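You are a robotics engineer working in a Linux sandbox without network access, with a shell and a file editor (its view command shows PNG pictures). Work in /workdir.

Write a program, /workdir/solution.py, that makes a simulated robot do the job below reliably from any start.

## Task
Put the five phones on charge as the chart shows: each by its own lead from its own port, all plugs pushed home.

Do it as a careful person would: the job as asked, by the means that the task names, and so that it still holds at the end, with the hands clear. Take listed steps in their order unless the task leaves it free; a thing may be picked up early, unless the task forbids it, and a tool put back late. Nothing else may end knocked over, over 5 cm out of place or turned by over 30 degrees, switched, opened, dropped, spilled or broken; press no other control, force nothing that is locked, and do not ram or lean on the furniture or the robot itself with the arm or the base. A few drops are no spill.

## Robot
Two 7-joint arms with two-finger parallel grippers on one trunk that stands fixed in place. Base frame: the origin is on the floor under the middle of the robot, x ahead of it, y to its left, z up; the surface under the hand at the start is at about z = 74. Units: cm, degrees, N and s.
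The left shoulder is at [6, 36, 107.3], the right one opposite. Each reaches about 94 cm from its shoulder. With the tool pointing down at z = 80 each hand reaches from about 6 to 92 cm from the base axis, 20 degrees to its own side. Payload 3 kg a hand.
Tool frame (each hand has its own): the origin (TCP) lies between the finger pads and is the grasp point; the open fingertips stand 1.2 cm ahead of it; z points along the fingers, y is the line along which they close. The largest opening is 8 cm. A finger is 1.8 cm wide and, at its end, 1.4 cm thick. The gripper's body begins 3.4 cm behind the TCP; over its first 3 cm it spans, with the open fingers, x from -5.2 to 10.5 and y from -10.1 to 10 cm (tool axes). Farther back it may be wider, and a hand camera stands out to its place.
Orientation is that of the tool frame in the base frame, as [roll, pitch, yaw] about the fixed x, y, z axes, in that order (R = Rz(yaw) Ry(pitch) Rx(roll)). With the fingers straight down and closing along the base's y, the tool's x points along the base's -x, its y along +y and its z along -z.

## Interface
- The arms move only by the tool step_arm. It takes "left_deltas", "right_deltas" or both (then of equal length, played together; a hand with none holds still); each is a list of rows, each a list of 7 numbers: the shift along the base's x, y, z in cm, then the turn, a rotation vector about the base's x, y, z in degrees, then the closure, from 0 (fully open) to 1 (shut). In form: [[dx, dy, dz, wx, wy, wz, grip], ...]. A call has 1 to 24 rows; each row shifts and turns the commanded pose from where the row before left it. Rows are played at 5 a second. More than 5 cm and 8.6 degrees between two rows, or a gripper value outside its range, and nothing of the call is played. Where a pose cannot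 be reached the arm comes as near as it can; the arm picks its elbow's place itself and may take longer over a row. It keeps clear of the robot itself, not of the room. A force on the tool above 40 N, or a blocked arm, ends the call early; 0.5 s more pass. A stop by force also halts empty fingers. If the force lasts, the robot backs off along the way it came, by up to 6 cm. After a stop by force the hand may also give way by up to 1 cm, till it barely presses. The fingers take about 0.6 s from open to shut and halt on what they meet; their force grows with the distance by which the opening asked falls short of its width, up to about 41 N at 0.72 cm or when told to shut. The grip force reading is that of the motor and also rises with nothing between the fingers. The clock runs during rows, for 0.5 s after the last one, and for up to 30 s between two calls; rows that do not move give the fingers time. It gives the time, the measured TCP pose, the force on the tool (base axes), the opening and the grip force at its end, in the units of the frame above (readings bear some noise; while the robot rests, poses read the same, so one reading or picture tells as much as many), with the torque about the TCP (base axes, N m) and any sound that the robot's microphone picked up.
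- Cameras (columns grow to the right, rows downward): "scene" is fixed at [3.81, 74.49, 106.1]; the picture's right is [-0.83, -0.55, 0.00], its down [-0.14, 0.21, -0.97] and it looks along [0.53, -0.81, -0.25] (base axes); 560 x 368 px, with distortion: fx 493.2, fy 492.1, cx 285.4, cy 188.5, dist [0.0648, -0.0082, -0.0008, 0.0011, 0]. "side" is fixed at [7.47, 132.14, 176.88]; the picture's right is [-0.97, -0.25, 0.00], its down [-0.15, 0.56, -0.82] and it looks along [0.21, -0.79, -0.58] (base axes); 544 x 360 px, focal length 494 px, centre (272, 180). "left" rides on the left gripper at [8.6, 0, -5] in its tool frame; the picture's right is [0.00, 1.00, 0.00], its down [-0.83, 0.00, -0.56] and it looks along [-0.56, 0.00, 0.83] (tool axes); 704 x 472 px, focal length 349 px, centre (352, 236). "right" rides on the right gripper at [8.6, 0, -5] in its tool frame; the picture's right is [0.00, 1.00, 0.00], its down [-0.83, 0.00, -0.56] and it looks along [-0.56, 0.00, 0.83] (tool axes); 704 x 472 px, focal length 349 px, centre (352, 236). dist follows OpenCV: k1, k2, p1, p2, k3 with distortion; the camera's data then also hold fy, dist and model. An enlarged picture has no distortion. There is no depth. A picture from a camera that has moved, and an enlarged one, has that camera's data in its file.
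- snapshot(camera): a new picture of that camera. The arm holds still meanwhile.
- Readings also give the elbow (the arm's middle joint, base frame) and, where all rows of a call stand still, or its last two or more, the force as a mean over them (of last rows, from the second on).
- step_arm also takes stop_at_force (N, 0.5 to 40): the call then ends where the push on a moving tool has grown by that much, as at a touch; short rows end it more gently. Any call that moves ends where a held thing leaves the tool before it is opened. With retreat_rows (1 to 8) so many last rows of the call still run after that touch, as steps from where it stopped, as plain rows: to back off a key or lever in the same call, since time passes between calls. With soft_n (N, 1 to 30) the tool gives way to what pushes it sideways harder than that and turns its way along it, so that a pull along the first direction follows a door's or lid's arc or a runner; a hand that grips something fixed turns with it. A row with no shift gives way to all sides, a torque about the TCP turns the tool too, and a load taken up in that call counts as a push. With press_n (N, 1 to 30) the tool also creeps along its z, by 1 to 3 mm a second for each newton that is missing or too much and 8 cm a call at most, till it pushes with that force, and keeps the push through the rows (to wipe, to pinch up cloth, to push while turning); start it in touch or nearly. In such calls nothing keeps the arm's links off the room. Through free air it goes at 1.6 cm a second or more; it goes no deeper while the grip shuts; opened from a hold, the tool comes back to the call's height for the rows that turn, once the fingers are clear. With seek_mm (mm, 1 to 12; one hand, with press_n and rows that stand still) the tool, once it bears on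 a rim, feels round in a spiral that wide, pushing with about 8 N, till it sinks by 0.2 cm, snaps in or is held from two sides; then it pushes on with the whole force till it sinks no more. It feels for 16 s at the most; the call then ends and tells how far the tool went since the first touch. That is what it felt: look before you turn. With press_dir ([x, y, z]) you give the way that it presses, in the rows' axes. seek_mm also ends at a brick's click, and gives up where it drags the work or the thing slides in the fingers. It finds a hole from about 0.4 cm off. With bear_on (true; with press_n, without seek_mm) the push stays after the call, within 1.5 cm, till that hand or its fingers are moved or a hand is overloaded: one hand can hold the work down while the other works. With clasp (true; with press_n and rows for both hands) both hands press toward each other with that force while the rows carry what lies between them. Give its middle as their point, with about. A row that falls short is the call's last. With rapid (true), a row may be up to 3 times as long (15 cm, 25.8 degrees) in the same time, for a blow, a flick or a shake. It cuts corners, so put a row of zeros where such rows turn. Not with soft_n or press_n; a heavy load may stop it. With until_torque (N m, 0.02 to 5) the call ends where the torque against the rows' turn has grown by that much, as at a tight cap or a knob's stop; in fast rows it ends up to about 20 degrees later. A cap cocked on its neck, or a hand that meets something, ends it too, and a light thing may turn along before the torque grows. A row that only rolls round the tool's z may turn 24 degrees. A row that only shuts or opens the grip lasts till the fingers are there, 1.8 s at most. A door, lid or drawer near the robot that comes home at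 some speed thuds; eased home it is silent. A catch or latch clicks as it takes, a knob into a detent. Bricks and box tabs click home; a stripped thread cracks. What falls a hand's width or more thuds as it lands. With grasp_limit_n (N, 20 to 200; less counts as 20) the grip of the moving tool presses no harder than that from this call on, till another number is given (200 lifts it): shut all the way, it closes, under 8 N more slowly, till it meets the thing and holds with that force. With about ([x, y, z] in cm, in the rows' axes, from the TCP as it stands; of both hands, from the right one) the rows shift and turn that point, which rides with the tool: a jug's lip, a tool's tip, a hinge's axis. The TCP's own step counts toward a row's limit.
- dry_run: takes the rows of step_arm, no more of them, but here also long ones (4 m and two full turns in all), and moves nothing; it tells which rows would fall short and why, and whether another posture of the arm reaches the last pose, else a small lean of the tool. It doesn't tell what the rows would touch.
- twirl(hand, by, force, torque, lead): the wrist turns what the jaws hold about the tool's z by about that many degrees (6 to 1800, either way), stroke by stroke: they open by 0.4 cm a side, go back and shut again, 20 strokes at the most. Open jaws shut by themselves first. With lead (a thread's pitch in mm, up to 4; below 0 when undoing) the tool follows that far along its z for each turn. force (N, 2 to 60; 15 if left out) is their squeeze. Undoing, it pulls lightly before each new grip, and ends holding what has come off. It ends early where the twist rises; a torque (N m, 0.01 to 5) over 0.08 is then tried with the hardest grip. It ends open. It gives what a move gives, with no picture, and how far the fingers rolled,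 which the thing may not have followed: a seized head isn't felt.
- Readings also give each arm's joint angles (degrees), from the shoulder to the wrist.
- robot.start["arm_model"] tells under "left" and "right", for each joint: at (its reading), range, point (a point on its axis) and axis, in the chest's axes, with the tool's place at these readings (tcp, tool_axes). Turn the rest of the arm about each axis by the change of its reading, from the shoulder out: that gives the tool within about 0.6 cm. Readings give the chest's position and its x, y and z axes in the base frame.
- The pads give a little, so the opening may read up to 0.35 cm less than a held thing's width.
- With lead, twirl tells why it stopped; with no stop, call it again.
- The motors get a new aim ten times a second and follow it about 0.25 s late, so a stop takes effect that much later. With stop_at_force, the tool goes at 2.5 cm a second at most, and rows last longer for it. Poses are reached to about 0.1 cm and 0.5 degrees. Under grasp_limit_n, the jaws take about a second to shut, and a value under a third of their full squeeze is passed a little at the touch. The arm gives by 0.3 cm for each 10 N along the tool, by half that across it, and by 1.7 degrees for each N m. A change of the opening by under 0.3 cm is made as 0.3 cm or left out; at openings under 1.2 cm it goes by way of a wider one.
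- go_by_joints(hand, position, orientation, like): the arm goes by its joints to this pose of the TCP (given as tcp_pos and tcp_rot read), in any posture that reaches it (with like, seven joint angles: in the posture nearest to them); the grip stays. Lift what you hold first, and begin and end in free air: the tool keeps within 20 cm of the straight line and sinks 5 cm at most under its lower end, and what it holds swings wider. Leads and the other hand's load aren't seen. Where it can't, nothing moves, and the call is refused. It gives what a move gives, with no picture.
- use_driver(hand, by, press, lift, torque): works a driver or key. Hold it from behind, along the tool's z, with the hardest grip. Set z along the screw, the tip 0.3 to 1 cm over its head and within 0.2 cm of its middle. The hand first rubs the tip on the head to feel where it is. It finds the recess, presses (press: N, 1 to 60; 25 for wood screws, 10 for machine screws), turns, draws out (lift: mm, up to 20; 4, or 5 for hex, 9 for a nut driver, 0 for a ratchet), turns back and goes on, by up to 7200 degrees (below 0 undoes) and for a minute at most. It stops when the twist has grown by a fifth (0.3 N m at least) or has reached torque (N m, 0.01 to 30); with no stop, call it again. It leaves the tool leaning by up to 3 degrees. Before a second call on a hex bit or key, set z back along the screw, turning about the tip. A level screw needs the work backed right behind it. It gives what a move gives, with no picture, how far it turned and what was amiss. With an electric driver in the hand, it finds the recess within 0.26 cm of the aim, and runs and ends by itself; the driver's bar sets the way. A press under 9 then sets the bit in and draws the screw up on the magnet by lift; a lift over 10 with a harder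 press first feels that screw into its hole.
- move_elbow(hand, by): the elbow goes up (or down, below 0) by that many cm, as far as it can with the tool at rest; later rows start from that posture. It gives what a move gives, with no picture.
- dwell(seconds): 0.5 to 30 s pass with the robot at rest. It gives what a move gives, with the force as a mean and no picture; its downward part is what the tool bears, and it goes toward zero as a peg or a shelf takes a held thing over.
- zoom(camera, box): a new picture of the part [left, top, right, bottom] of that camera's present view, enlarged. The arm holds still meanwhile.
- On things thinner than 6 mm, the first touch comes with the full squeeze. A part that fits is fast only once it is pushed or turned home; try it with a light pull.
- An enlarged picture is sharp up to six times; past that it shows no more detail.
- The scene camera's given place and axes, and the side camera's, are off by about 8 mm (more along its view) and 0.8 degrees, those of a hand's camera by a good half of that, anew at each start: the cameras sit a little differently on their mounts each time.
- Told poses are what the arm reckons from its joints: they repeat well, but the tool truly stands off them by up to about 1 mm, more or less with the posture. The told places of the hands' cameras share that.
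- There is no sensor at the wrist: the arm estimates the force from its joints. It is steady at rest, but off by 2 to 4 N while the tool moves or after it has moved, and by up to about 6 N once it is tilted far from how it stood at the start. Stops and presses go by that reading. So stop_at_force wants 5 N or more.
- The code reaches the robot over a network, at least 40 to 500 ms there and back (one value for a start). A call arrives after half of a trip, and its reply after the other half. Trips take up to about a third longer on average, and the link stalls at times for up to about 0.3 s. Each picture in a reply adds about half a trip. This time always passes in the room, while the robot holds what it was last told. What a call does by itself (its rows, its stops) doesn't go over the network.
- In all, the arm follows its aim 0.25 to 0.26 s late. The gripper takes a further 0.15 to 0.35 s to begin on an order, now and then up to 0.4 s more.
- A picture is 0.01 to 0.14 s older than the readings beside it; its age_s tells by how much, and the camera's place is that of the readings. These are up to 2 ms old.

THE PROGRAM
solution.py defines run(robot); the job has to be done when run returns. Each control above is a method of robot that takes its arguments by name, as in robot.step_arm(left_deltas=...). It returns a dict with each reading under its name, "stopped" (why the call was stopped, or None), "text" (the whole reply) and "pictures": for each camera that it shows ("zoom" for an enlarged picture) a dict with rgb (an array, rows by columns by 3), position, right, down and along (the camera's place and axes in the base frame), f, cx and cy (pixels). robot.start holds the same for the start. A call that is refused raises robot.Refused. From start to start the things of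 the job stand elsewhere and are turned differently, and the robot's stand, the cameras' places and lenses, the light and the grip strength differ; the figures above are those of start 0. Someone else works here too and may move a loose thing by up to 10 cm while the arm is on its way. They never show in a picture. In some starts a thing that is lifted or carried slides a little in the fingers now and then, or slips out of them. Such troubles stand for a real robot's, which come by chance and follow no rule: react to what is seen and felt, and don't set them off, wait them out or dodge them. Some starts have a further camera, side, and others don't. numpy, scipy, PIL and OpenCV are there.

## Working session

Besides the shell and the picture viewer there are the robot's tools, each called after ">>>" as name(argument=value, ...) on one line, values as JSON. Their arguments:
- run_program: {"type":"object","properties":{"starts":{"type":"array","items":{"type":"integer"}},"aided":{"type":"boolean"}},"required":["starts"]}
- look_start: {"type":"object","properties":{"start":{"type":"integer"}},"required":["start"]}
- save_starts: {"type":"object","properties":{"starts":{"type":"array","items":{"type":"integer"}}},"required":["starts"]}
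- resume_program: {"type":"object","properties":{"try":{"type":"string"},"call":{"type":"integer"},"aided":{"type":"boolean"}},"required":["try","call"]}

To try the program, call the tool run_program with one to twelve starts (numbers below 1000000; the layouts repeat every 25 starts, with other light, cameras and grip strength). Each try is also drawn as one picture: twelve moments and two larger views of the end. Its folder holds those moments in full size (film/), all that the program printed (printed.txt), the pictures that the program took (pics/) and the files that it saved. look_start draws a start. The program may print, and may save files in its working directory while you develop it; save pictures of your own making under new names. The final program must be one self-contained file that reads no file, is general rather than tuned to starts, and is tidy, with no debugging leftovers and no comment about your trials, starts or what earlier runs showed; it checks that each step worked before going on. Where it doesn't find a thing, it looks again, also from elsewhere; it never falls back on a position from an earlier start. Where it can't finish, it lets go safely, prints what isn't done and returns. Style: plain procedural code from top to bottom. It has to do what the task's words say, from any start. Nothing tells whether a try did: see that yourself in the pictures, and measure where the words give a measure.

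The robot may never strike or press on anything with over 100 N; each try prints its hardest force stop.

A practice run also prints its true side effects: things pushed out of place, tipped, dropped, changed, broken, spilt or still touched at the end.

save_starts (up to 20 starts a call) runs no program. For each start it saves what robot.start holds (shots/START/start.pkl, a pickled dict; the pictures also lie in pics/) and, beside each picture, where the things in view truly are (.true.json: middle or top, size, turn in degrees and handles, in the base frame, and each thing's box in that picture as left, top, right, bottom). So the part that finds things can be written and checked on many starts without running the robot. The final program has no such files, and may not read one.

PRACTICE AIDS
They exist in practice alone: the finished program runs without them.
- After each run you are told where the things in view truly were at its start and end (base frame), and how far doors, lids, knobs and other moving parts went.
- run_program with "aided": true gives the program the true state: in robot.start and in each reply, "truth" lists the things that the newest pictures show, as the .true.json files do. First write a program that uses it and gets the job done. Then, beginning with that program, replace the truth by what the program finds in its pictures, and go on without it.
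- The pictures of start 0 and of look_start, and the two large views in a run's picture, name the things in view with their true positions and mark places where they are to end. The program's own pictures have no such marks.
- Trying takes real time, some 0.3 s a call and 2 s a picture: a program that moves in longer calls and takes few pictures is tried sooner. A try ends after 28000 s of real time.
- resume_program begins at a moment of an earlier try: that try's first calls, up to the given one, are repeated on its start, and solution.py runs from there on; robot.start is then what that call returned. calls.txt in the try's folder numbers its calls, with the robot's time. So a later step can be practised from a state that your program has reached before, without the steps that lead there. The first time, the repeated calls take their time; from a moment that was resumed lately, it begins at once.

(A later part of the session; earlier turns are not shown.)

View /workdir/view/b.png

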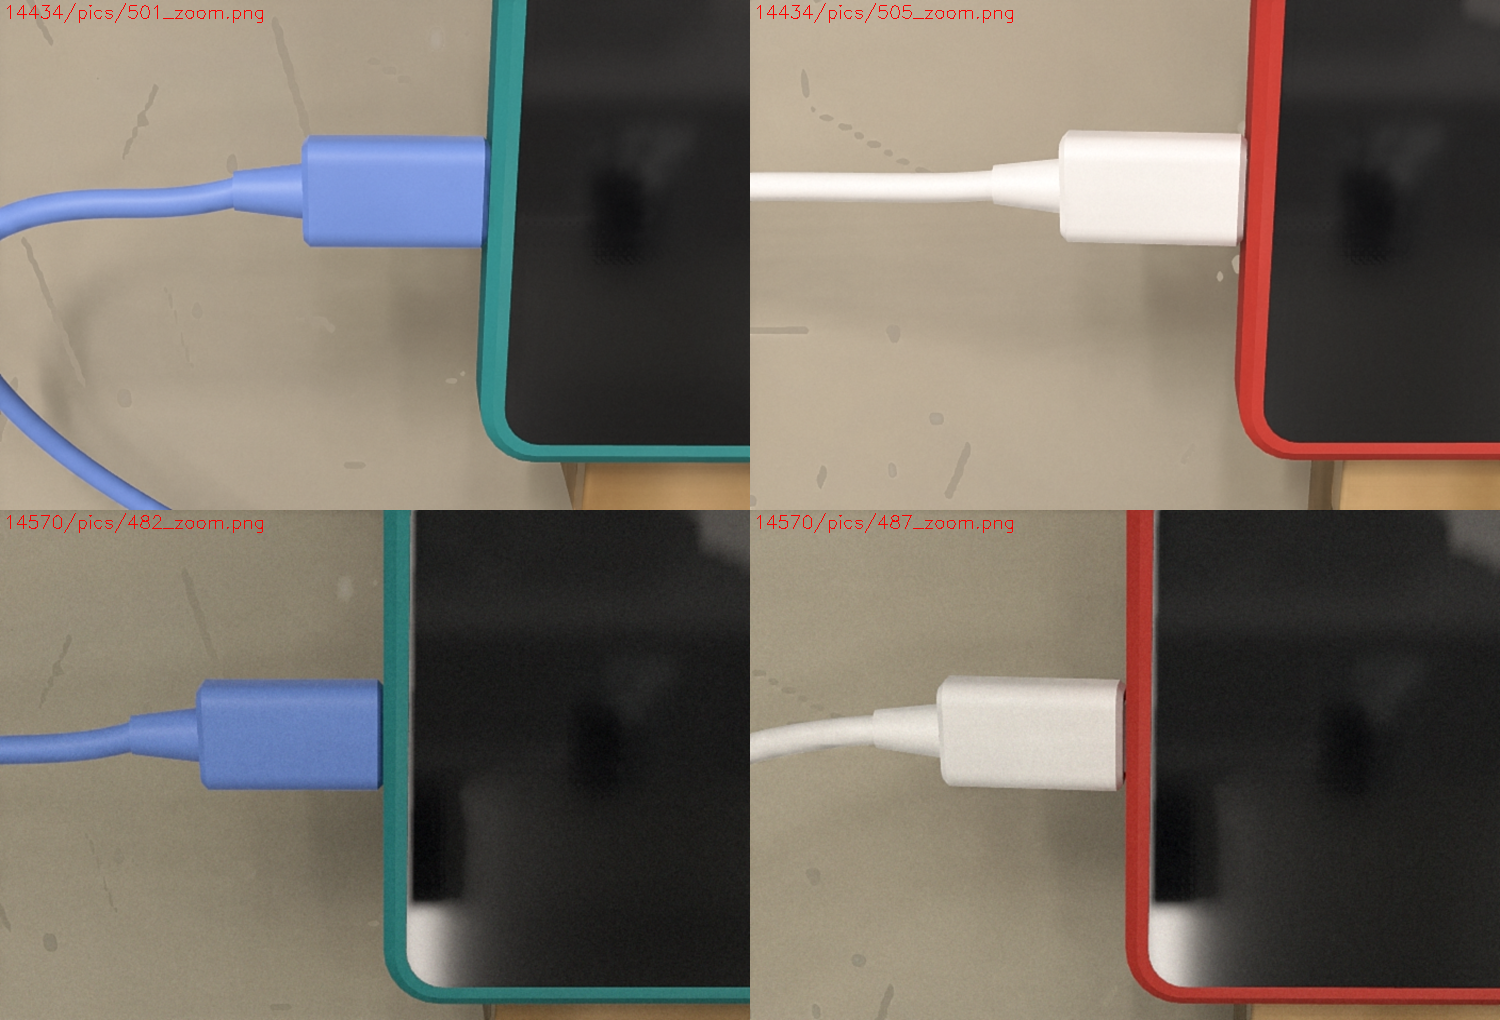

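```bash
cd /workdir && wc -l solution.py && grep -n "^def " solution.py | sed -n 1,200p
```

```text
1521 solution.py
62:def heading(yaw):
66:def bearing(vector):
70:def wrap(angle):
74:def turned(yaw=0.0, pitch=0.0, roll=0.0):
79:def hand_turn(yaw=0.0, pitch=0.0, roll=0.0):
84:def pose_at(place, yaw=0.0, pitch=0.0, roll=0.0):
89:def raised(pose, z):
93:def camera_over(place, pitch=-34.0):
98:def project(pic, points):
105:def sample(image, pixels):
115:def grid_points(xs, ys, z):
120:def tones(rgb, table_rgb):
126:def ramp(value, low, high):
130:def hue_share(tone, wanted, spread=22.0):
137:def lead_shares(rgb, table_rgb):
148:def table_colour(pic, near, far):
156:def tool_pose(place, turn):
161:def hand_pose(job, hand):
166:def from_shoulder(hand, points):
170:def kept_in_reach(hand, poses, nearest=NEAREST, farthest=FARTHEST):
178:def rows_through(job, hand, goals, pace):
195:def still_row(job, hand):
199:def play(job, rows, **options):
211:def stands_at(job, hand, pose):
216:def move(job, hand, *goals, pace=4.5, **options):
221:def swing(job, hand, pose):
233:def shift(job, hand, way, pace, **options):
238:def set_opening(job, hand, opening):
245:def enlarged(job, hand, box):
252:def picture(job, hand, box=None):
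260:def corrected(pic, error):
266:def pad_pictures(job, hand):
273:def pad_corner(pic, inward):
293:def mount_error(first, second):
306:def case_template(step):
319:def find_phones(pics, nearest=35.0, farthest=92.0):
341:def find_ports(pic, front, middle):
364:def sight_socket(pic, place, kind, search):
387:def at_height(pic, point, z):
393:def port_boxes(tone, blur, contrast):
422:def row_colours(boxes, shares, plain, span):
435:def read_chart(pic):
451:def fixture_boxes(job):
463:def seated_box(job, end, tail):
470:def hidden_by(pic, boxes):
482:def table_edge(pic, front):
492:def top_view(job, pics, low, high, step, height=0.6):
515:def read_map(view, layer, points):
520:def laid_out(place, yaw, along, across):
525:def plug_template(width, step):
535:def fit_plug(view, lead, near):
555:def find_plugs(view):
575:def ring(x, width, height, corner, count):
587:def plug_edges(kind, roll):
604:def edge_strength(pic, tensor, points, directions, middles):
612:def fit_held_plug(first, pic, kind, guess=(GRIP_BACK, 0, -0.75), rolls=range(-45, 46, 15)):
648:def overview_poses(job):
653:def park(job, hand):
658:def look_from(job, poses):
665:def note_phones(job, found):
672:def first_look(job):
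687:def calibrate_cameras(job):
696:def sight(pic, place, kind, search):
704:def survey_phones(job):
729:def look_for_ports(job, hand, middle):
741:def look_for_chart(job, hand, middle):
751:def survey_charger(job):
770:def survey(job):
783:def overview(job):
800:def seated_share(job, pic, end):
812:def hand_outline(opening):
821:def clearance(job, pose, opening):
831:def within_reach(job, hand, pose, spare=0.0):
838:def covered(view, leads, points):
843:def foreign(view, lead, points):
848:def touches_plugs(plugs, pose, opening):
858:def plug_hold(job, view, plug, hand, grips=GRIPS):
879:def cable_spots(view, lead):
896:def by_own_socket(job, lead, place):
902:def off_charger(job, points):
907:def hook_way(job, place, near):
915:def bare_table(view, place, yaw, sign):
922:def cable_options(job, view, lead, place, yaw, near):
946:def cable_hold(job, view, lead, near, hands=HANDS):
967:def hands_for(*poses):
972:def rank(job, end):
980:def too_close(job, plug):
986:def cover_risk(job, end, points):
994:def place_cost(job, end, near, points):
1014:def clear_place(job, view, end, near, hand, lead_by=np.zeros(3)):
1034:def approach(job, hand, pose, opening):
1041:def close_look(job, hand, pose, opening, height):
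1052:def lower(job, hand, pose):
1064:def withdraw(job, hand):
1076:def let_go(job, hand, back=0.0):
1084:def held_kind(job, hand, slack):
1090:def holds_plug(job, hand):
1094:def grip_plug(job, hand, hold):
1104:def carry(job, hand, goal):
1112:def lay_down(job, hand, place, yaw):
1120:def draw_pinched(job, view, end, near, hand, start):
1139:def drag_cable(job, view, end, near):
1166:def push_phone_back(job, name, drawn_out):
1178:def roll_flat(job, hand, end, hold):
1200:def square_up(job, hand, kind, roll):
1212:def measure_hold(job, hand, most_roll=12):
1234:def pick_up(job, hand, end, hold):
1252:def push(job, hand, depth, force):
1258:def aim(job, hand, end, ready, known, error):
1284:def plug_in(job, hand, end, held, error):
1308:def take_turn(job, view, end, plug, hand, seat):
1336:def seat_gap(pic, socket, kind):
1356:def look_at_seats(job):
1366:def press_home(job, end):
1383:def loose_plugs(job, view):
1399:def stray_point(job, view, lead, plugs):
1414:def able_hands(job, view, end, plugs, grips=GRIPS):
1424:def tucked_in(job, view, end, plugs):
1432:def choose_end(job, view, plugs):
1452:def next_step(job, view):
1473:def new_job(robot):
1486:def work(job):
1503:def run(robot):
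```

```bash
cd /workdir && grep -n "does not show as home" -B60 -A25 solution.py
```

```text
1461-                break
1462-    hands = able_hands(job, view, end, plugs)
1463-    job.tries[end] += 1
1464-    job.hemmed_in = None
1465-    if hands:
1466-        take_turn(job, view, end, plugs[end], hands[0], seat)
1467-        return
1468-    near = plugs[end].place if end in plugs else stray_point(job, view, end[0], plugs)
1469-    if near is not None:
1470-        drag_cable(job, view, end, near)
1471-
1472-
1473-def new_job(robot):
1474-    """What is known about the robot and the bench; a lead's end is named (colour, "flat" or "oval")."""
1475-    job = SimpleNamespace(robot=robot, reading=robot.start, chance=np.random.default_rng(0), lens={}, table={},
1476-                          closure={}, mount={}, phones={}, resting={}, ports=None, chart=None, sockets={},
1477-                          seated=set(), snapped=set(), tries=Counter(), hemmed_in=None, missed=[], pushed_back=0,
1478-                          gaps={}, pressed=Counter(), drops={hand: [USUAL_DROP] for hand in HANDS})
1479-    for hand in HANDS:
1480-        pic = robot.start["pictures"][hand]
1481-        job.lens[hand] = dict(f=pic["f"], cx=pic["cx"], cy=pic["cy"])
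1482-        job.closure[hand], job.mount[hand], job.table[hand] = 0.0, np.zeros(4), None
1483-    return job
1484-
1485-
1486-def work(job):
1487-    """Looks at the table and takes one step, again and again, till every plug is home or has been given up."""
1488-    while True:
1489-        view = overview(job)
1490-        if view.drawn_out and job.pushed_back < TRIES:
1491-            push_phone_back(job, *view.drawn_out.popitem())
1492-        elif any(end not in job.seated and job.tries[end] < TRIES for end in job.sockets):
1493-            next_step(job, view)
1494-        else:
1495-            look_at_seats(job)
1496-            proud = [end for end in sorted(job.seated) if job.gaps[end] > SNUG and job.pressed[end] < PRESSES]
1497-            if not proud:
1498-                return
1499-            for end in proud:
1500-                press_home(job, end)
1501-
1502-
1503-def run(robot):
1504-    job = new_job(robot)
1505-    missing = survey(job)
1506-    if missing:
1507-        print(f"Not done: no phone is on charge, because I could not find {missing}.")
1508-        return
1509-    for _ in range(FAULTS):
1510-        try:
1511-            work(job)
1512-            break
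1513-        except Exception as fault:
1514-            print(f"A step broke off ({fault!r}), so I let go and look again.")
1515-            for hand in HANDS:
1516-                let_go(job, hand)
1517-    for hand in HANDS:
1518-        park(job, hand)
1519-    for lead, kind in job.sockets:
1520-        if (lead, kind) not in job.seated or job.gaps.get((lead, kind), np.inf) > PROUD:
1521:            print(f"Not done: the {kind} plug of the {lead} lead does not show as home in its socket.")
```

```bash
cd /workdir && sed -n 1,61p solution.py && sed -n 1250,1382p solution.py
```

```text
"""Puts five phones on charge as the chart shows. Units: cm, degrees, N; base frame."""
from collections import Counter
from itertools import product
from types import SimpleNamespace

import cv2
import numpy as np
from scipy.ndimage import distance_transform_edt, median_filter
from scipy.optimize import linear_sum_assignment
from scipy.spatial.transform import Rotation

HANDS = ("left", "right")
SIDE = {"left": 1, "right": -1}
UP = np.array([0.0, 0.0, 1.0])

# The robot's hand, in its tool frame.
CAMERA_AT = np.array([8.6, 0.0, -5.05])
CAMERA_AXES = np.array([[0.0, 1.0, 0.0], [-0.8276, 0.0, -0.5613], [-0.5613, 0.0, 0.8276]])
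SIGHT_LINE, USUAL_DROP = np.array([-0.8, 0.0, 1.0, 0.0, 0.0, 0.0]), -0.14
AXES = ("right", "down", "along")
TIP = 1.2
FULL_OPENING = 8.0
FINGER = ((0.0, 1.43), (1.8, 1.6), (2.5, 2.1), (3.5, 2.6), (4.6, 2.6))
SHOULDER, NEAREST, FARTHEST = (6.0, 36.0), 30.0, 78.0
PAD_DEPTH, PAD_EDGE_DEPTH, PAD_EDGE_DROP = 10.12, 9.6, 3.18

# The things of the job.
TABLE = 74.0
SOCKET_Z = TABLE + 3.2
PHONE_TOP = TABLE + 3.9
CHARGER_TOP = TABLE + 5.4
PORT_PITCH = 3.6
CABLE = 0.38
BODY, BEVEL, CORNER = 2.4, 0.08, 0.26
SLEEVE, SLEEVE_RADIUS = 0.9, 0.235
PLUG_SCORE = 1.7
PLUGS = {"flat": dict(width=1.6, height=0.9, nose=0.9, held=1.485, hole=(1.34, 0.58), rim=0.06, border=0.0),
         "oval": dict(width=1.3, height=0.8, nose=0.7, held=1.19, hole=(0.98, 0.40), rim=0.06, border=0.37)}

# The way of working.
GRIP_BACK, WEDGE = 0.2, 0.18
GRIPS = (-GRIP_BACK, 0.7, 1.5)
OVER_CABLES = TABLE + TIP + CABLE + 0.04
CARRY_Z = TABLE + 6.8
HOOK_PITCHES = (22.0, 24.0)
PINCH_OPENING, LIGHT_PINCH, HANGING = 1.4, 0.18, 9.0
TRIES, PRESSES, FAULTS = 16, 2, 5
SNUG, PROUD = 0.06, 0.14
HELD_BOX, SEAT_BOX = (-0.42, 0.11, 0.42, 0.67), (-0.25, -0.51, 0.25, -0.17)
PROBES = ((0, 0.02), (0, 0.17), (0, -0.13), (0.12, 0.02), (-0.12, 0.02), (0, 0.32), (0, -0.28))

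# Colours as (lightness, red against green, blue against yellow), in log ratios to the table top.
LEAD_TONES = {"blue": (0.04, -0.26, 0.60), "pink": (0.18, 0.28, 0.11), "white": (0.38, -0.04, 0.12),
              "orange": (-0.23, 0.55, -0.95), "green": (-0.09, -0.58, 0.23)}
BURNT_OUT, BURNT_PINK = 243, (0.12, 0.09, 0.19)
PHONE_TONES = {"red": (-0.7, 0.99, -0.53), "teal": (-0.55, -0.95, 0.59), "yellow": (-0.35, 0.14, -1.31),
               "purple": (-0.55, 0.30, 0.67), "grey": (-0.13, -0.06, 0.17)}


# ---------------------------------------------------------------- geometry



def push(job, hand, depth, force):
    """Pushes the held plug straight ahead until it meets that force; True if it snapped home."""
    shift(job, hand, [depth, 0, 0], 0.1, stop_at_force=force)
    return "snap" in str(job.reading.get("heard"))


def aim(job, hand, end, ready, known, error):
    """Looks at the held plug and its socket; gives the hand's pose with the plug's nose at the hole, or None."""
    pics = [picture(job, hand, HELD_BOX) for pose in (ready + [-0.6, 0, 0.5, 0, 0, 0], ready)
            if move(job, hand, pose, pace=1.5)]
    if len(pics) < 2:
        return None
    first, pic = pics
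    held = fit_held_plug(first, pic, end[1], (known - error)[:3]) + error
    slid = held - known
    if abs(slid[:3] @ [0.55, 0, 0.83]) < 0.05 and np.linalg.norm(slid[:3]) < 0.25 and abs(slid[4]) < 1.6:
        held[[0, 2, 4]] = known[[0, 2, 4]]
    if not (-0.3 < held[0] < 1.0 and -1.55 < held[2] < 0 and abs(held[4]) < 20 and abs(held[5]) < 27):
        return None
    point, clarity = sight_socket(pic, job.sockets[end] + 0.2 * UP, end[1], 0.35)
    hole = np.array(job.sockets[end])
    if clarity > 2.0:
        hole[1] = point[1]
    middle = hole - (BODY / 2 + PLUGS[end[1]]["nose"]) * heading(0)
    for share in (0.8, 0.6, 0.4):
        level = (0, -held[4], -share * held[5] * (abs(held[5]) > 7))
        touch = pose_at(middle - turned(*level).apply(held[:3]), *level)
        if clearance(job, touch, PLUGS[end[1]]["held"]) > 0:
            break
    return touch + hand_pose(job, hand) - pic["pose"]


def plug_in(job, hand, end, held, error):
    """Takes the held plug to its socket and pushes it home; True if it snapped in. Each miss shifts the next aim."""
    nose = PLUGS[end[1]]["nose"]
    ready = pose_at(job.sockets[end] - [held[0] + BODY / 2 + nose + 1.3, 0, held[2]])
    if not carry(job, hand, ready - [0.8, 0, 0, 0, 0, 0]):
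        return False
    for probe in PROBES if job.tries[end] % 3 else PROBES[1:]:
        touch = aim(job, hand, end, ready, held, error)
        if touch is None or not held_kind(job, hand, 0.1):
            return False
        if not move(job, hand, touch + [-0.45, *probe, 0, 0, 0], pace=1.0):
            return False
        if push(job, hand, 2.3, 20) or (hand_pose(job, hand)[0] - touch[0] > 0.17 and push(job, hand, 1.5, 30)):
            job.snapped.add(end)
            job.seated.add(end)
            return True
        beyond = hand_pose(job, hand)[0] - touch[0]
        shift(job, hand, [-0.6 - beyond, 0, 0], 0.5)
        if beyond > 0.45:
            return False
    job.tries[end] += 2
    return False


def take_turn(job, view, end, plug, hand, seat):
    """Looks closely at a plug and picks it up; plugs it in if seat, else lays it where it is easy to take."""
    lead, hold = end[0], plug_hold(job, view, plug, hand)
    close = close_look(job, hand, hold.pose, hold.opening, 0.6)
    seen = [one for one in (close.plugs if close else [])
            if one.lead == lead and np.linalg.norm(one.place - plug.place) < 2]
    hold = plug_hold(job, close, seen[0], hand) if seen else None
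    if hold is not None:
        job.closure[hand] = 1.0 - hold.opening / FULL_OPENING
    if hold is None or lower(job, hand, hold.pose) > hold.spare:
        job.hemmed_in = end if seen or job.tries[end] % 2 == 0 else None
        return withdraw(job, hand)
    if seat and hold.seats and within_reach(job, hand, pose_at(job.sockets[end])):
        measured = pick_up(job, hand, end, hold)
        end = (lead, held_kind(job, hand, 0.08) if measured else end[1])
        if measured and end not in job.seated and plug_in(job, hand, end, *measured):
            return let_go(job, hand, 0.4)
    else:
        grip_plug(job, hand, hold)
    if not holds_plug(job, hand):
        return let_go(job, hand)
    place = clear_place(job, view, end, hold.pose[:3], hand)
    outward = np.clip(bearing(place - [job.edge, job.middle, 0]), -80, 80)
    return lay_down(job, hand, place, outward if hold.forward else np.sign(hold.pose[3] or 1) * 100)


# ---------------------------------------------------------------- checking the seats

def seat_gap(pic, socket, kind):
    """How far a plug's body stands off its socket's face, in a picture taken along that face. The face is found by
    its own edge and, in a phone, by that of the screen, a border's width behind it."""
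    step, half = 0.01, PLUGS[kind]["width"] / 2
    along, across = np.arange(-4.4, 1.5, step), np.arange(-half - 1.3, half + 1.3, step)
    pixels = project(pic, laid_out(socket + 0.4 * UP, 0, along, across))
    top = sample(pic["rgb"], np.clip(pixels, 0, np.subtract(pic["rgb"].shape[1::-1], 2)))
    top = cv2.GaussianBlur(np.log(top + 12), (0, 0), 1.5)
    body, beside = top[:, np.abs(across) < half + 0.4], top[:, np.abs(across) > half + 0.5].mean(1)
    outer, inner = (np.linalg.norm(np.gradient(part, axis=0), axis=1) for part in (top.mean(1), beside))
    edges = np.sqrt(outer) * np.interp(along + PLUGS[kind]["border"], along, inner) * (np.abs(along) < 0.9)
    face = np.argmax((edges > 0.6 * edges.max()) & (edges >= np.roll(edges, -1)))
    inside = face - int(0.8 * BODY / step)
    plug = np.median(top[inside:inside + 60, np.abs(across) < 0.4], axis=(0, 1))
    alike = np.linalg.norm(body - plug, axis=2) < np.linalg.norm(body - np.median(beside[:inside], axis=0), axis=2)
    runs = np.cumprod(alike[inside::-1], axis=0).sum(0) * step
    shoulder = np.percentile(runs[runs > 0.2], 42) if (runs > 0.2).any() else np.inf
    return float((face - inside) * step + shoulder - BODY)


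def look_at_seats(job):
    """Notes for each seated plug how far it stands out."""
    for end in sorted(job.seated, key=lambda end: job.sockets[end][1]):
        socket = job.sockets[end]
        hand = hands_for(socket)[0]
        pose = pose_at(socket + [0, -3.6 * SIDE[hand], 14.4], -90 * SIDE[hand])
        seen = approach(job, hand, pose, FULL_OPENING)
        job.gaps[end] = seat_gap(picture(job, hand, SEAT_BOX), socket, end[1]) if seen else np.inf


def press_home(job, end):
    """Takes a plug that a tug on its lead has eased out by its sides, and pushes it in again."""
    pose = pose_at(job.sockets[end] + [-BODY / 2 - GRIP_BACK - 0.1, 0, 0.75])
    hand = hands_for(pose)[0]
    job.pressed[end] += 1
    if (approach(job, hand, raised(pose, TABLE + 9), PLUGS[end[1]]["width"] + 0.6)
            and move(job, hand, pose, pace=0.5, stop_at_force=8)):
        set_opening(job, hand, 0.0)
        if held_kind(job, hand, 0.1):
            push(job, hand, 1.5, 20)
        set_opening(job, hand, PLUGS[end[1]]["width"] + 0.6)
        shift(job, hand, [-0.4, 0, 0], 0.5)
    withdraw(job, hand)


# ---------------------------------------------------------------- the job
```

```bash
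cd /workdir && ls *.py src | head -100 && cat runs/057_start14434/pics/505_zoom.json && ls runs/057_start14434/pics | tail -n 30
```

```text
ah.py
an1.py
an10.py
an11.py
an2.py
an3.py
an4.py
an5.py
an6.py
an7.py
an8.py
an9.py
base.py
build.py
cam.py
ch1.py
ch2.py
ch3.py
ch4.py
ch5.py
chk.py
cl.py
dev.py
ds1.py
e1.py
e2.py
e43.py
e46.py
e47.py
e48.py
e49.py
ed.py
exp1.py
exp10.py
exp11.py
exp12.py
exp2.py
exp3.py
exp4.py
exp5.py
exp6.py
exp7.py
exp8.py
exp9.py
fp.py
gall.py
gd.py
geo.py
gt.py
gv.py
gx.py
gy.py
hg.py
ih0.py
ih1.py
ih2.py
ih3.py
lay.py
miss.py
mont.py
ms.py
ov.py
ov0.py
pk.py
sb.py
seats.py
solution.py
solution_final_v031.py
solution_final_v041.py
solution_final_v052.py
solution_final_v055.py
spy.py
st.py
st1.py
st2.py
sumry.py
t1.py
t10.py
t12.py
t2.py
t3.py
t4.py
t7.py
t8.py
t9.py
tr.py
tv.py
zp.py

src:
a_head.py
b_motion.py
c_fixed.py
d_leads.py
d_plug_in_hand.py
e_survey.py
f_handle.py
g_run.py
{"position": [65.66, 43.66, 96.36], "right": [1.0, 0.0016, -0.0003], "down": [0.0016, -0.8259, 0.5639], "along": [0.0007, -0.5639, -0.8259], "f": 1394.7, "cx": 354.0, "cy": 712.0, "age_s": 0.091}442_zoom.json
442_zoom.png
446_zoom.json
446_zoom.png
450_zoom.json
450_zoom.png
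463_left.json
463_left.png
464_right.json
464_right.png
468_zoom.json
468_zoom.png
472_zoom.json
472_zoom.png
476_zoom.json
476_zoom.png
481_zoom.json
481_zoom.png
485_zoom.json
485_zoom.png
489_zoom.json
489_zoom.png
493_zoom.json
493_zoom.png
497_zoom.json
497_zoom.png
501_zoom.json
501_zoom.png
505_zoom.json
505_zoom.png
```

```bash
cd /workdir && for f in gd.py gt.py gv.py gx.py gy.py gall.py; do echo "== $f"; cat $f; done; sed -n 96,125p solution.py; sed -n 243,265p solution.py
```

```text
== gd.py
from cl import *
import inspect
src=open('src/g_run.py').read(); a=src.index('def seat_gap'); b=src.index('def look_at_seats')
exec(src[a:b].replace('    return float(','    globals().update(L=dict(locals()))\n    return float('))
ims=[]
for f in sys.argv[1:]:
    pic,socket,kind,t=pickle.load(open(f,'rb'))
    g=seat_gap(pic,socket,kind); print(f,round(g,2),'face',L['along'][L['face']].round(2),'shoulder',L['shoulder'],np.round(L['runs'][::12],2))
    im=np.clip(np.exp(L['top'])-12,0,255).astype(np.uint8); im[L['face']]=(255,0,255); im[L['inside']]=(0,255,0)
    e=np.zeros((len(im),60,3),np.uint8)
    for i,v in enumerate(L['edges']): e[i,:int(v/L['edges'].max()*59)]=255
    ims.append(np.hstack([im[:,::2],np.repeat(L['alike'][:,::2,None],3,2).astype(np.uint8)*255,e]))
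Image.fromarray(np.hstack(ims)).save('view/a.png')
== gt.py
import glob,pickle,sys,numpy as np,collections
import solution as S
for d in sorted(glob.glob(sys.argv[1])):
    R=collections.defaultdict(list)
    for f in sorted(glob.glob(d+'/g*.pkl')):
        pic,s,kind,t=pickle.load(open(f,'rb')); R[round(s[1]),kind].append('%.2f'%S.seat_gap(pic,s,kind)+(f'({t[0][2]:.0f},{t[0][3]})' if t and (abs(abs(t[0][2])-90)>1 or abs(t[0][3]-90)>1) else ''))
    print(d,' | '.join(k[1][0]+' '+' '.join(v) for k,v in sorted(R.items())))
== gv.py
from cl import *
ims=[]
for f in sys.argv[1:]:
    pic,socket,kind,t=pickle.load(open(f,'rb'))
    g=seat_gap(pic,socket,kind); print(f,g,t,socket)
    im=np.ascontiguousarray(pic['rgb'])
    for dx in(0,-2.4):
        a,b=project(pic,socket+np.array([[dx,-2,0.4],[dx,2,0.4]])).astype(int); cv2.line(im,tuple(map(int,a)),tuple(map(int,b)),(255,0,255),1)
    ims.append(cv2.resize(im,(640,440)))
while len(ims)%2: ims.append(ims[0]*0)
Image.fromarray(np.vstack([np.hstack(ims[k:k+2]) for k in range(0,len(ims),2)])).save('view/a.png')
== gx.py
import pickle,numpy as np,cv2,sys
from solution import *
D=pickle.load(open('gd.pkl','rb'))
def new_gap(pic, socket, kind):
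    step, half = 0.01, PLUGS[kind]["width"] / 2
    along, across = np.arange(-4.4, 1.0, step), np.arange(-half - 1.3, half + 1.3, step)
    top = np.nan_to_num(sample(pic["rgb"], project(pic, laid_out(socket + 0.4 * UP, 0, along, across))))
    top = cv2.GaussianBlur(np.log(top + 12), (0, 0), 1.5)
    body, beside = top[:, np.abs(across) < half + 0.4], top[:, np.abs(across) > half + 0.5].mean(1)
    edges = np.linalg.norm(np.gradient(beside, axis=0), axis=1)
    edges += 2 * np.interp(along + PLUGS[kind]["border"], along, edges)
    face = np.argmax(edges * (np.abs(along + 0.2) < 0.65))
    inside = face - int(0.8 * BODY / step)
    plug = np.median(top[inside:inside + 60, np.abs(across) < 0.4], axis=(0, 1))
    alike = np.linalg.norm(body - plug, axis=2) < np.linalg.norm(body - np.median(beside[:inside], axis=0), axis=2)
    behind, ahead = (np.cumprod(part, axis=0).sum(0) * step for part in (alike[inside::-1], alike[inside:]))
    own=behind>0.2
    if not own.any(): return [np.inf]*4
    return [np.percentile(behind[own], 42) - 0.2*BODY]+[0.8*BODY-np.percentile(ahead[own], q) for q in (10,15,25)]
R=np.array([new_gap(*d[1:4]) for d in D])
np.set_printoptions(precision=2,suppress=True,linewidth=200)
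for r in R.T: print(np.percentile(r,[0,1,10,50,75,90]),(r>0.06).sum())
for i in np.argsort(-R[:,0])[:34]: print('%-22s'%D[i][0],D[i][3],R[i],D[i][4] and D[i][4][0])
print()
for i in np.argsort(R[:,2]-R[:,0])[:10]: print('%-22s'%D[i][0],D[i][3],R[i],D[i][4] and D[i][4][0])
== gy.py
import pickle,numpy as np,cv2,sys
from PIL import Image
import solution as S
D={d[0]:d for d in pickle.load(open('gd.pkl','rb'))}
ims=[]
for n in sys.argv[1:]:
    _,pic,s,kind,t=D[n]
    pts=S.grid_points(s[0]+np.arange(1.0,-3.6,-0.012),s[1]+np.arange(1.75,-1.75,-0.012),77.6)
    im=np.ascontiguousarray(np.nan_to_num(S.sample(pic['rgb'],S.project(pic,pts))).astype(np.uint8))
    cv2.putText(im,'%.2f %s'%(S.seat_gap(pic,s,kind),n[9:]),(5,375),0,0.6,(255,0,0),2); ims.append(im)
while len(ims)%5: ims.append(ims[0]*0)
Image.fromarray(np.vstack([np.hstack(ims[k:k+5]) for k in range(0,len(ims),5)])).save('view/a.png')
== gall.py
from cl import *
R=[]
for f in sorted(glob.glob('runs/0[34]*/g[0-9]*.pkl')):
    pic,socket,kind,t=pickle.load(open(f,'rb'))
    g=seat_gap(pic,socket,kind)
    t=[x for x in t if kind in x[0]]
    short=((round(t[0][1]/5)*5+(0.3 if kind=='flat' else 0.2))-t[0][1]) if t else np.nan
    R.append((kind,round(short,1),g))
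    if (short<0.05 and not -0.1<g<0.075) or (short>0.05 and kind=='flat'): print(f,round(g,3),t)
for k in('flat','oval'):
    for s in(0,0.1,0.2,0.3,0.4):
        v=np.array([g for kk,ss,g in R if kk==k and abs(ss-s)<0.01])
        if len(v): print(k,s,len(v),np.percentile(v,[0,5,50,95,100]))


def project(pic, points):
    offset = np.asarray(points, float) - pic["position"]
    depth = np.maximum(offset @ pic["along"], 1e-3)
    return np.stack([pic["cx"] + pic["f"] * (offset @ pic["right"]) / depth,
                     pic["cy"] + pic["f"] * (offset @ pic["down"]) / depth], -1)


def sample(image, pixels):
    """Image values at the given [column, row] places; nan outside the picture."""
    flat = np.asarray(pixels, np.float32).reshape(-1, 2)
    rows = np.zeros((-(-len(flat) // 1024) * 1024, 2), np.float32)
    rows[:len(flat)] = flat
    values = cv2.remap(image.astype(np.float32), rows.reshape(-1, 1024, 2), None, cv2.INTER_LINEAR,
                       borderMode=cv2.BORDER_CONSTANT, borderValue=(np.nan,) * 4)
    return values.reshape(len(rows), -1)[:len(flat)].reshape(np.shape(pixels)[:-1] + image.shape[2:])


def grid_points(xs, ys, z):
    x, y = np.meshgrid(xs, ys, indexing="ij")
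    return np.dstack([x, y, np.full_like(x, z)])


def tones(rgb, table_rgb):
    ratio = np.log((np.asarray(rgb, np.float32) + 4) / (np.asarray(table_rgb, np.float32) + 4))
    red, green, blue = ratio[..., 0], ratio[..., 1], ratio[..., 2]
    return np.stack([(red + green + blue) / 3, red - green, blue - (red + green) / 2], -1)




def enlarged(job, hand, box):
    """A part of a hand camera's view, given in focal lengths from its centre."""
    f, cx, cy = (job.lens[hand][key] for key in ("f", "cx", "cy"))
    pixels = [int(centre + f * side) for centre, side in zip((cx, cy, cx, cy), box)]
    return job.robot.zoom(camera=hand, box=pixels)["pictures"]["zoom"]


def picture(job, hand, box=None):
    """A picture of a hand's camera, whole or enlarged, with its mount error taken out."""
    pic = enlarged(job, hand, box) if box else job.robot.snapshot(camera=hand)["pictures"][hand]
    turn = Rotation.from_matrix(np.array([pic[axis] for axis in AXES]).T @ CAMERA_AXES)
    pose = tool_pose(pic["position"] - turn.apply(CAMERA_AT), turn)
    return corrected(dict(pic, table=job.table[hand], pose=pose), job.mount[hand])


def corrected(pic, error):
    right, down, along = (np.asarray(pic[axis], float) for axis in AXES)
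    return dict(pic, position=pic["position"] + error[0] * right + error[1] * down + error[2] * along,
                right=right + error[3] * down, down=down - error[3] * right, along=along)
```

```bash
cd /workdir && cat > fa.py <<'E'
import json,glob,sys,numpy as np,cv2
from PIL import Image
import solution as S
src=open('solution.py').read(); a=src.index('def seat_gap'); b=src.index('def look_at_seats')
G=dict(vars(S)); exec(src[a:b].replace('    return float(','    globals().update(L=dict(locals()))\n    return float('),G)
def load(f):
    p=json.load(open(f.replace('.png','.json')))
    p={k:(np.array(v) if isinstance(v,list) else v) for k,v in p.items()}
    p['rgb']=np.array(Image.open(f).convert('RGB')); return p
d='runs/057_start14434/pics/'
ims=[]
for n in ('501','505'):
    p=load(d+n+'_zoom.png')
    # socket from the picture: where the plug meets the phone
    u,v={'501':(490,191),'505':(497,188)}[n]; u*=704/750; v*=472/510
    ray=p['along']+p['right']*(u-p['cx'])/p['f']+p['down']*(v-p['cy'])/p['f']
    s=p['position']+ray*(77.6-p['position'][2])/ray[2]-[0,0,0.4]
    print(n,p['position'],s)
    for dx in (-0.3,-0.15,0,0.15,0.3):
        g=G['seat_gap'](p,s+[dx,0,0],'oval'); L=G['L']
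        print('  ',dx,round(g,3),'face',round(L['along'][L['face']]+dx,2),'shoulder',round(L['shoulder'],2))
    g=G['seat_gap'](p,s,'oval'); L=G['L']
    im=np.clip(np.exp(L['top'])-12,0,255).astype(np.uint8); im[L['face']]=(255,0,255); im[L['inside']]=(0,255,0)
    e=np.zeros((len(im),60,3),np.uint8)
    for i,v in enumerate(L['edges']): e[i,:int(v/L['edges'].max()*59)]=255
    ims.append(np.hstack([im,np.repeat(L['alike'][:,:,None],3,2).astype(np.uint8)*255,e]))
Image.fromarray(np.hstack(ims)).save('view/a.png')
E
python3 fa.py
```

```text
501 [65.78 35.33 96.36] [67.1564849 30.8841856 77.2      ]
   -0.3 -0.16 face -0.06 shoulder 0.32
   -0.15 -0.16 face -0.06 shoulder 0.32
   0 -0.16 face -0.06 shoulder 0.32
   0.15 -0.16 face -0.06 shoulder 0.32
   0.3 -0.16 face -0.06 shoulder 0.32
505 [65.66 43.66 96.36] [67.11192938 39.25197578 77.2       ]
   -0.3 -0.16 face -0.04 shoulder 0.32
   -0.15 -0.16 face -0.04 shoulder 0.32
   0 -0.16 face -0.04 shoulder 0.32
   0.15 -0.16 face -0.04 shoulder 0.32
   0.3 -0.16 face -0.04 shoulder 0.32
```

View /workdir/view/a.png

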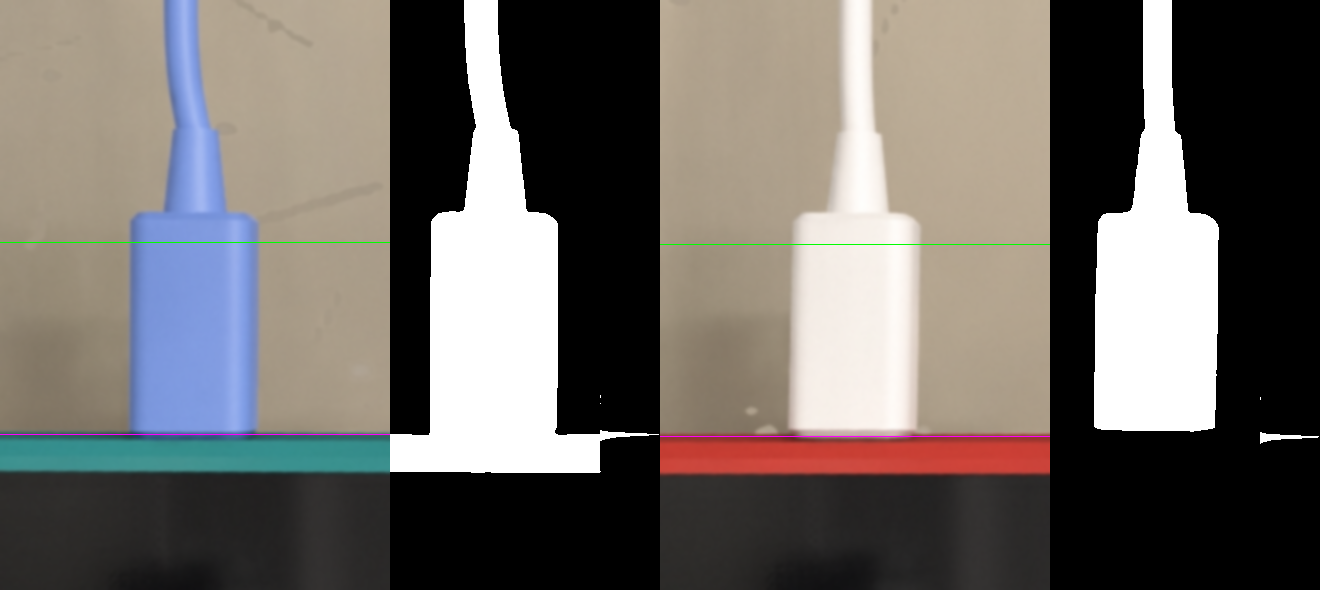

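```bash
cd /workdir && cat > fb.py <<'E'
import json,glob,sys,numpy as np,cv2
from PIL import Image
import solution as S
src=open('solution.py').read(); a=src.index('def seat_gap'); b=src.index('def look_at_seats')
G=dict(vars(S)); exec(src[a:b].replace('    return float(','    globals().update(L=dict(locals()))\n    return float('),G)
def load(f):
    p=json.load(open(f.replace('.png','.json')))
    p={k:(np.array(v) if isinstance(v,list) else v) for k,v in p.items()}
    p['rgb']=np.array(Image.open(f).convert('RGB')); return p
d='runs/057_start14570/pics/'
for n,(u,v) in {'482':(384,225),'487':(376,223)}.items():
    p=load(d+n+'_zoom.png')
    u*=704/750; v*=472/510
    ray=p['along']+p['right']*(u-p['cx'])/p['f']+p['down']*(v-p['cy'])/p['f']
    s=p['position']+ray*(77.6-p['position'][2])/ray[2]-[0,0,0.4]
    g=G['seat_gap'](p,s,'oval'); L=G['L']
    print(n,'camera',p['position'],'face x',round(s[0]+L['along'][L['face']],2),'gap',round(g,3))
E
python3 fb.py; tail -n 75 runs/057_start14570/calls.txt | awk '{printf "%s:%s ", $1,$4}'; echo; ls runs/057_start14570/pics/*_zoom.png | wc -l
```

```text
482 camera [61.58 24.91 96.65] face x 61.61 gap -0.064
487 camera [61.4  33.24 96.59] face x 61.39 gap -0.07
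366:step_arm 367:step_arm 368:step_arm 369:step_arm 370:step_arm 371:go_by_joints 372:go_by_joints 373:snapshot 374:snapshot 375:go_by_joints 376:go_by_joints 377:step_arm 378:snapshot 379:step_arm 380:step_arm 381:step_arm 382:step_arm 383:step_arm 384:zoom 385:step_arm 386:step_arm 387:zoom 388:step_arm 389:zoom 390:step_arm 391:step_arm 392:step_arm 393:step_arm 394:step_arm 395:go_by_joints 396:go_by_joints 397:snapshot 398:snapshot 399:go_by_joints 400:go_by_joints 401:step_arm 402:zoom 403:go_by_joints 404:go_by_joints 405:step_arm 406:zoom 407:go_by_joints 408:go_by_joints 409:step_arm 410:zoom 411:go_by_joints 412:go_by_joints 413:step_arm 414:zoom 415:go_by_joints 416:go_by_joints 417:step_arm 418:zoom 419:go_by_joints 420:go_by_joints 421:step_arm 422:zoom 423:go_by_joints 424:go_by_joints 425:step_arm 426:zoom 427:go_by_joints 428:go_by_joints 429:step_arm 430:zoom 431:go_by_joints 432:go_by_joints 433:step_arm 434:zoom 435:go_by_joints 436:go_by_joints 437:step_arm 438:zoom 439:go_by_joints 440:go_by_joints 
53
```

View /workdir/runs/057_start14570/film.png

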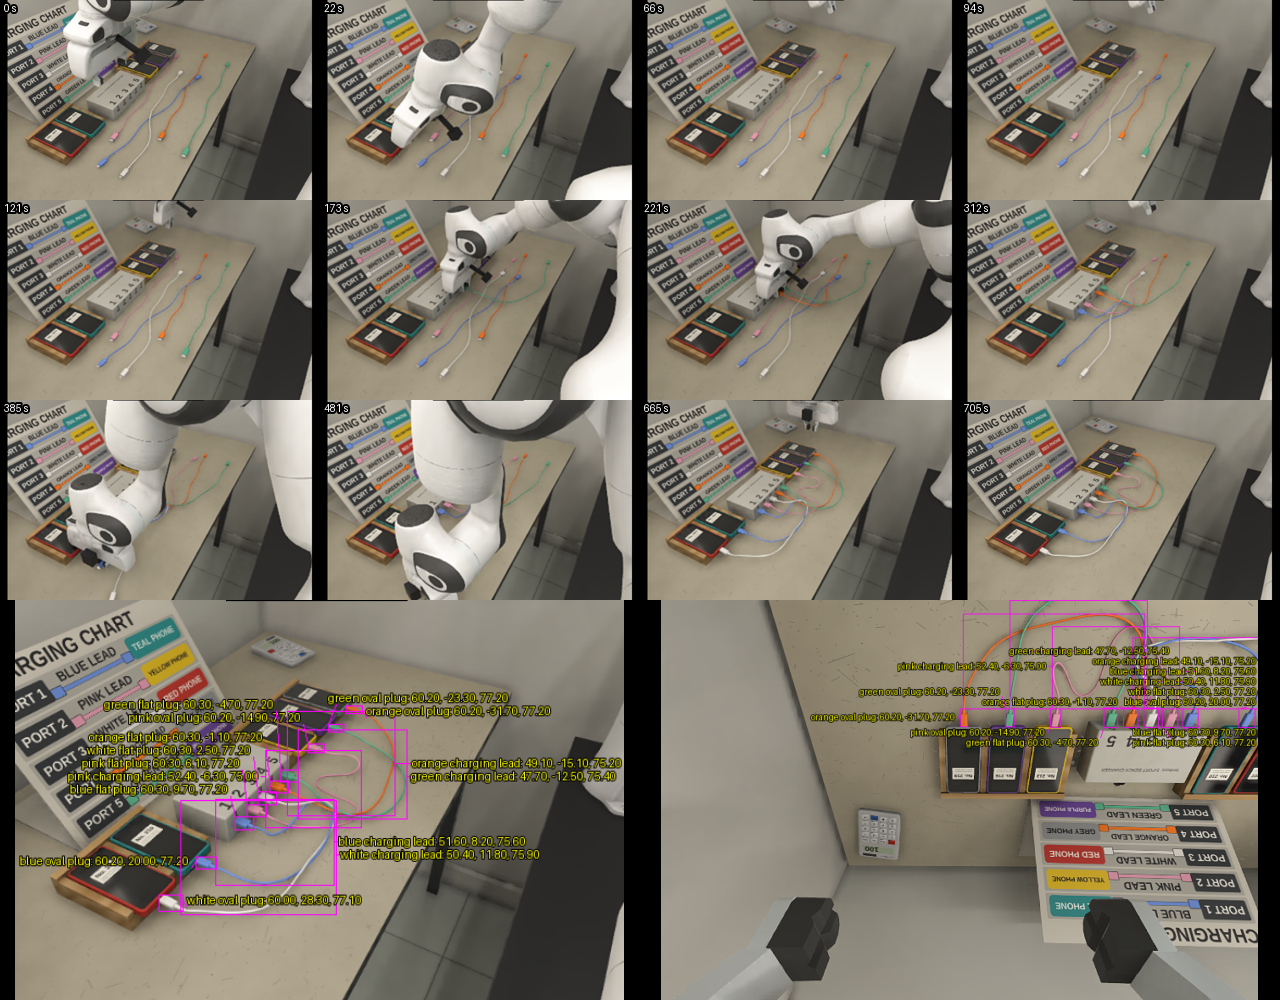

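```bash
cd /workdir && python3 -c "import ast;ast.parse(open('solution.py').read());import solution;print('imports ok')" && grep -nE "open\(|pickle|truth|imread|imwrite|\.save\(|np\.load|TODO|debug" solution.py; grep -n "print(" solution.py; for d in runs/056_* runs/057_*; do [ -d $d ] && cmp -s $d/solution.py solution.py && echo same; done | wc -l; for d in runs/056_* runs/057_*; do [ -s $d/printed.txt ] && echo "$d: $(cat $d/printed.txt)"; done; md5sum solution.py
```

```text
imports ok
1507:        print(f"Not done: no phone is on charge, because I could not find {missing}.")
1514:            print(f"A step broke off ({fault!r}), so I let go and look again.")
1521:            print(f"Not done: the {kind} plug of the {lead} lead does not show as home in its socket.")
24
runs/057_start14434: Not done: the oval plug of the white lead does not show as home in its socket.
cd4f6c98c11ad2eb42a905a0d83381b3  solution.py
```

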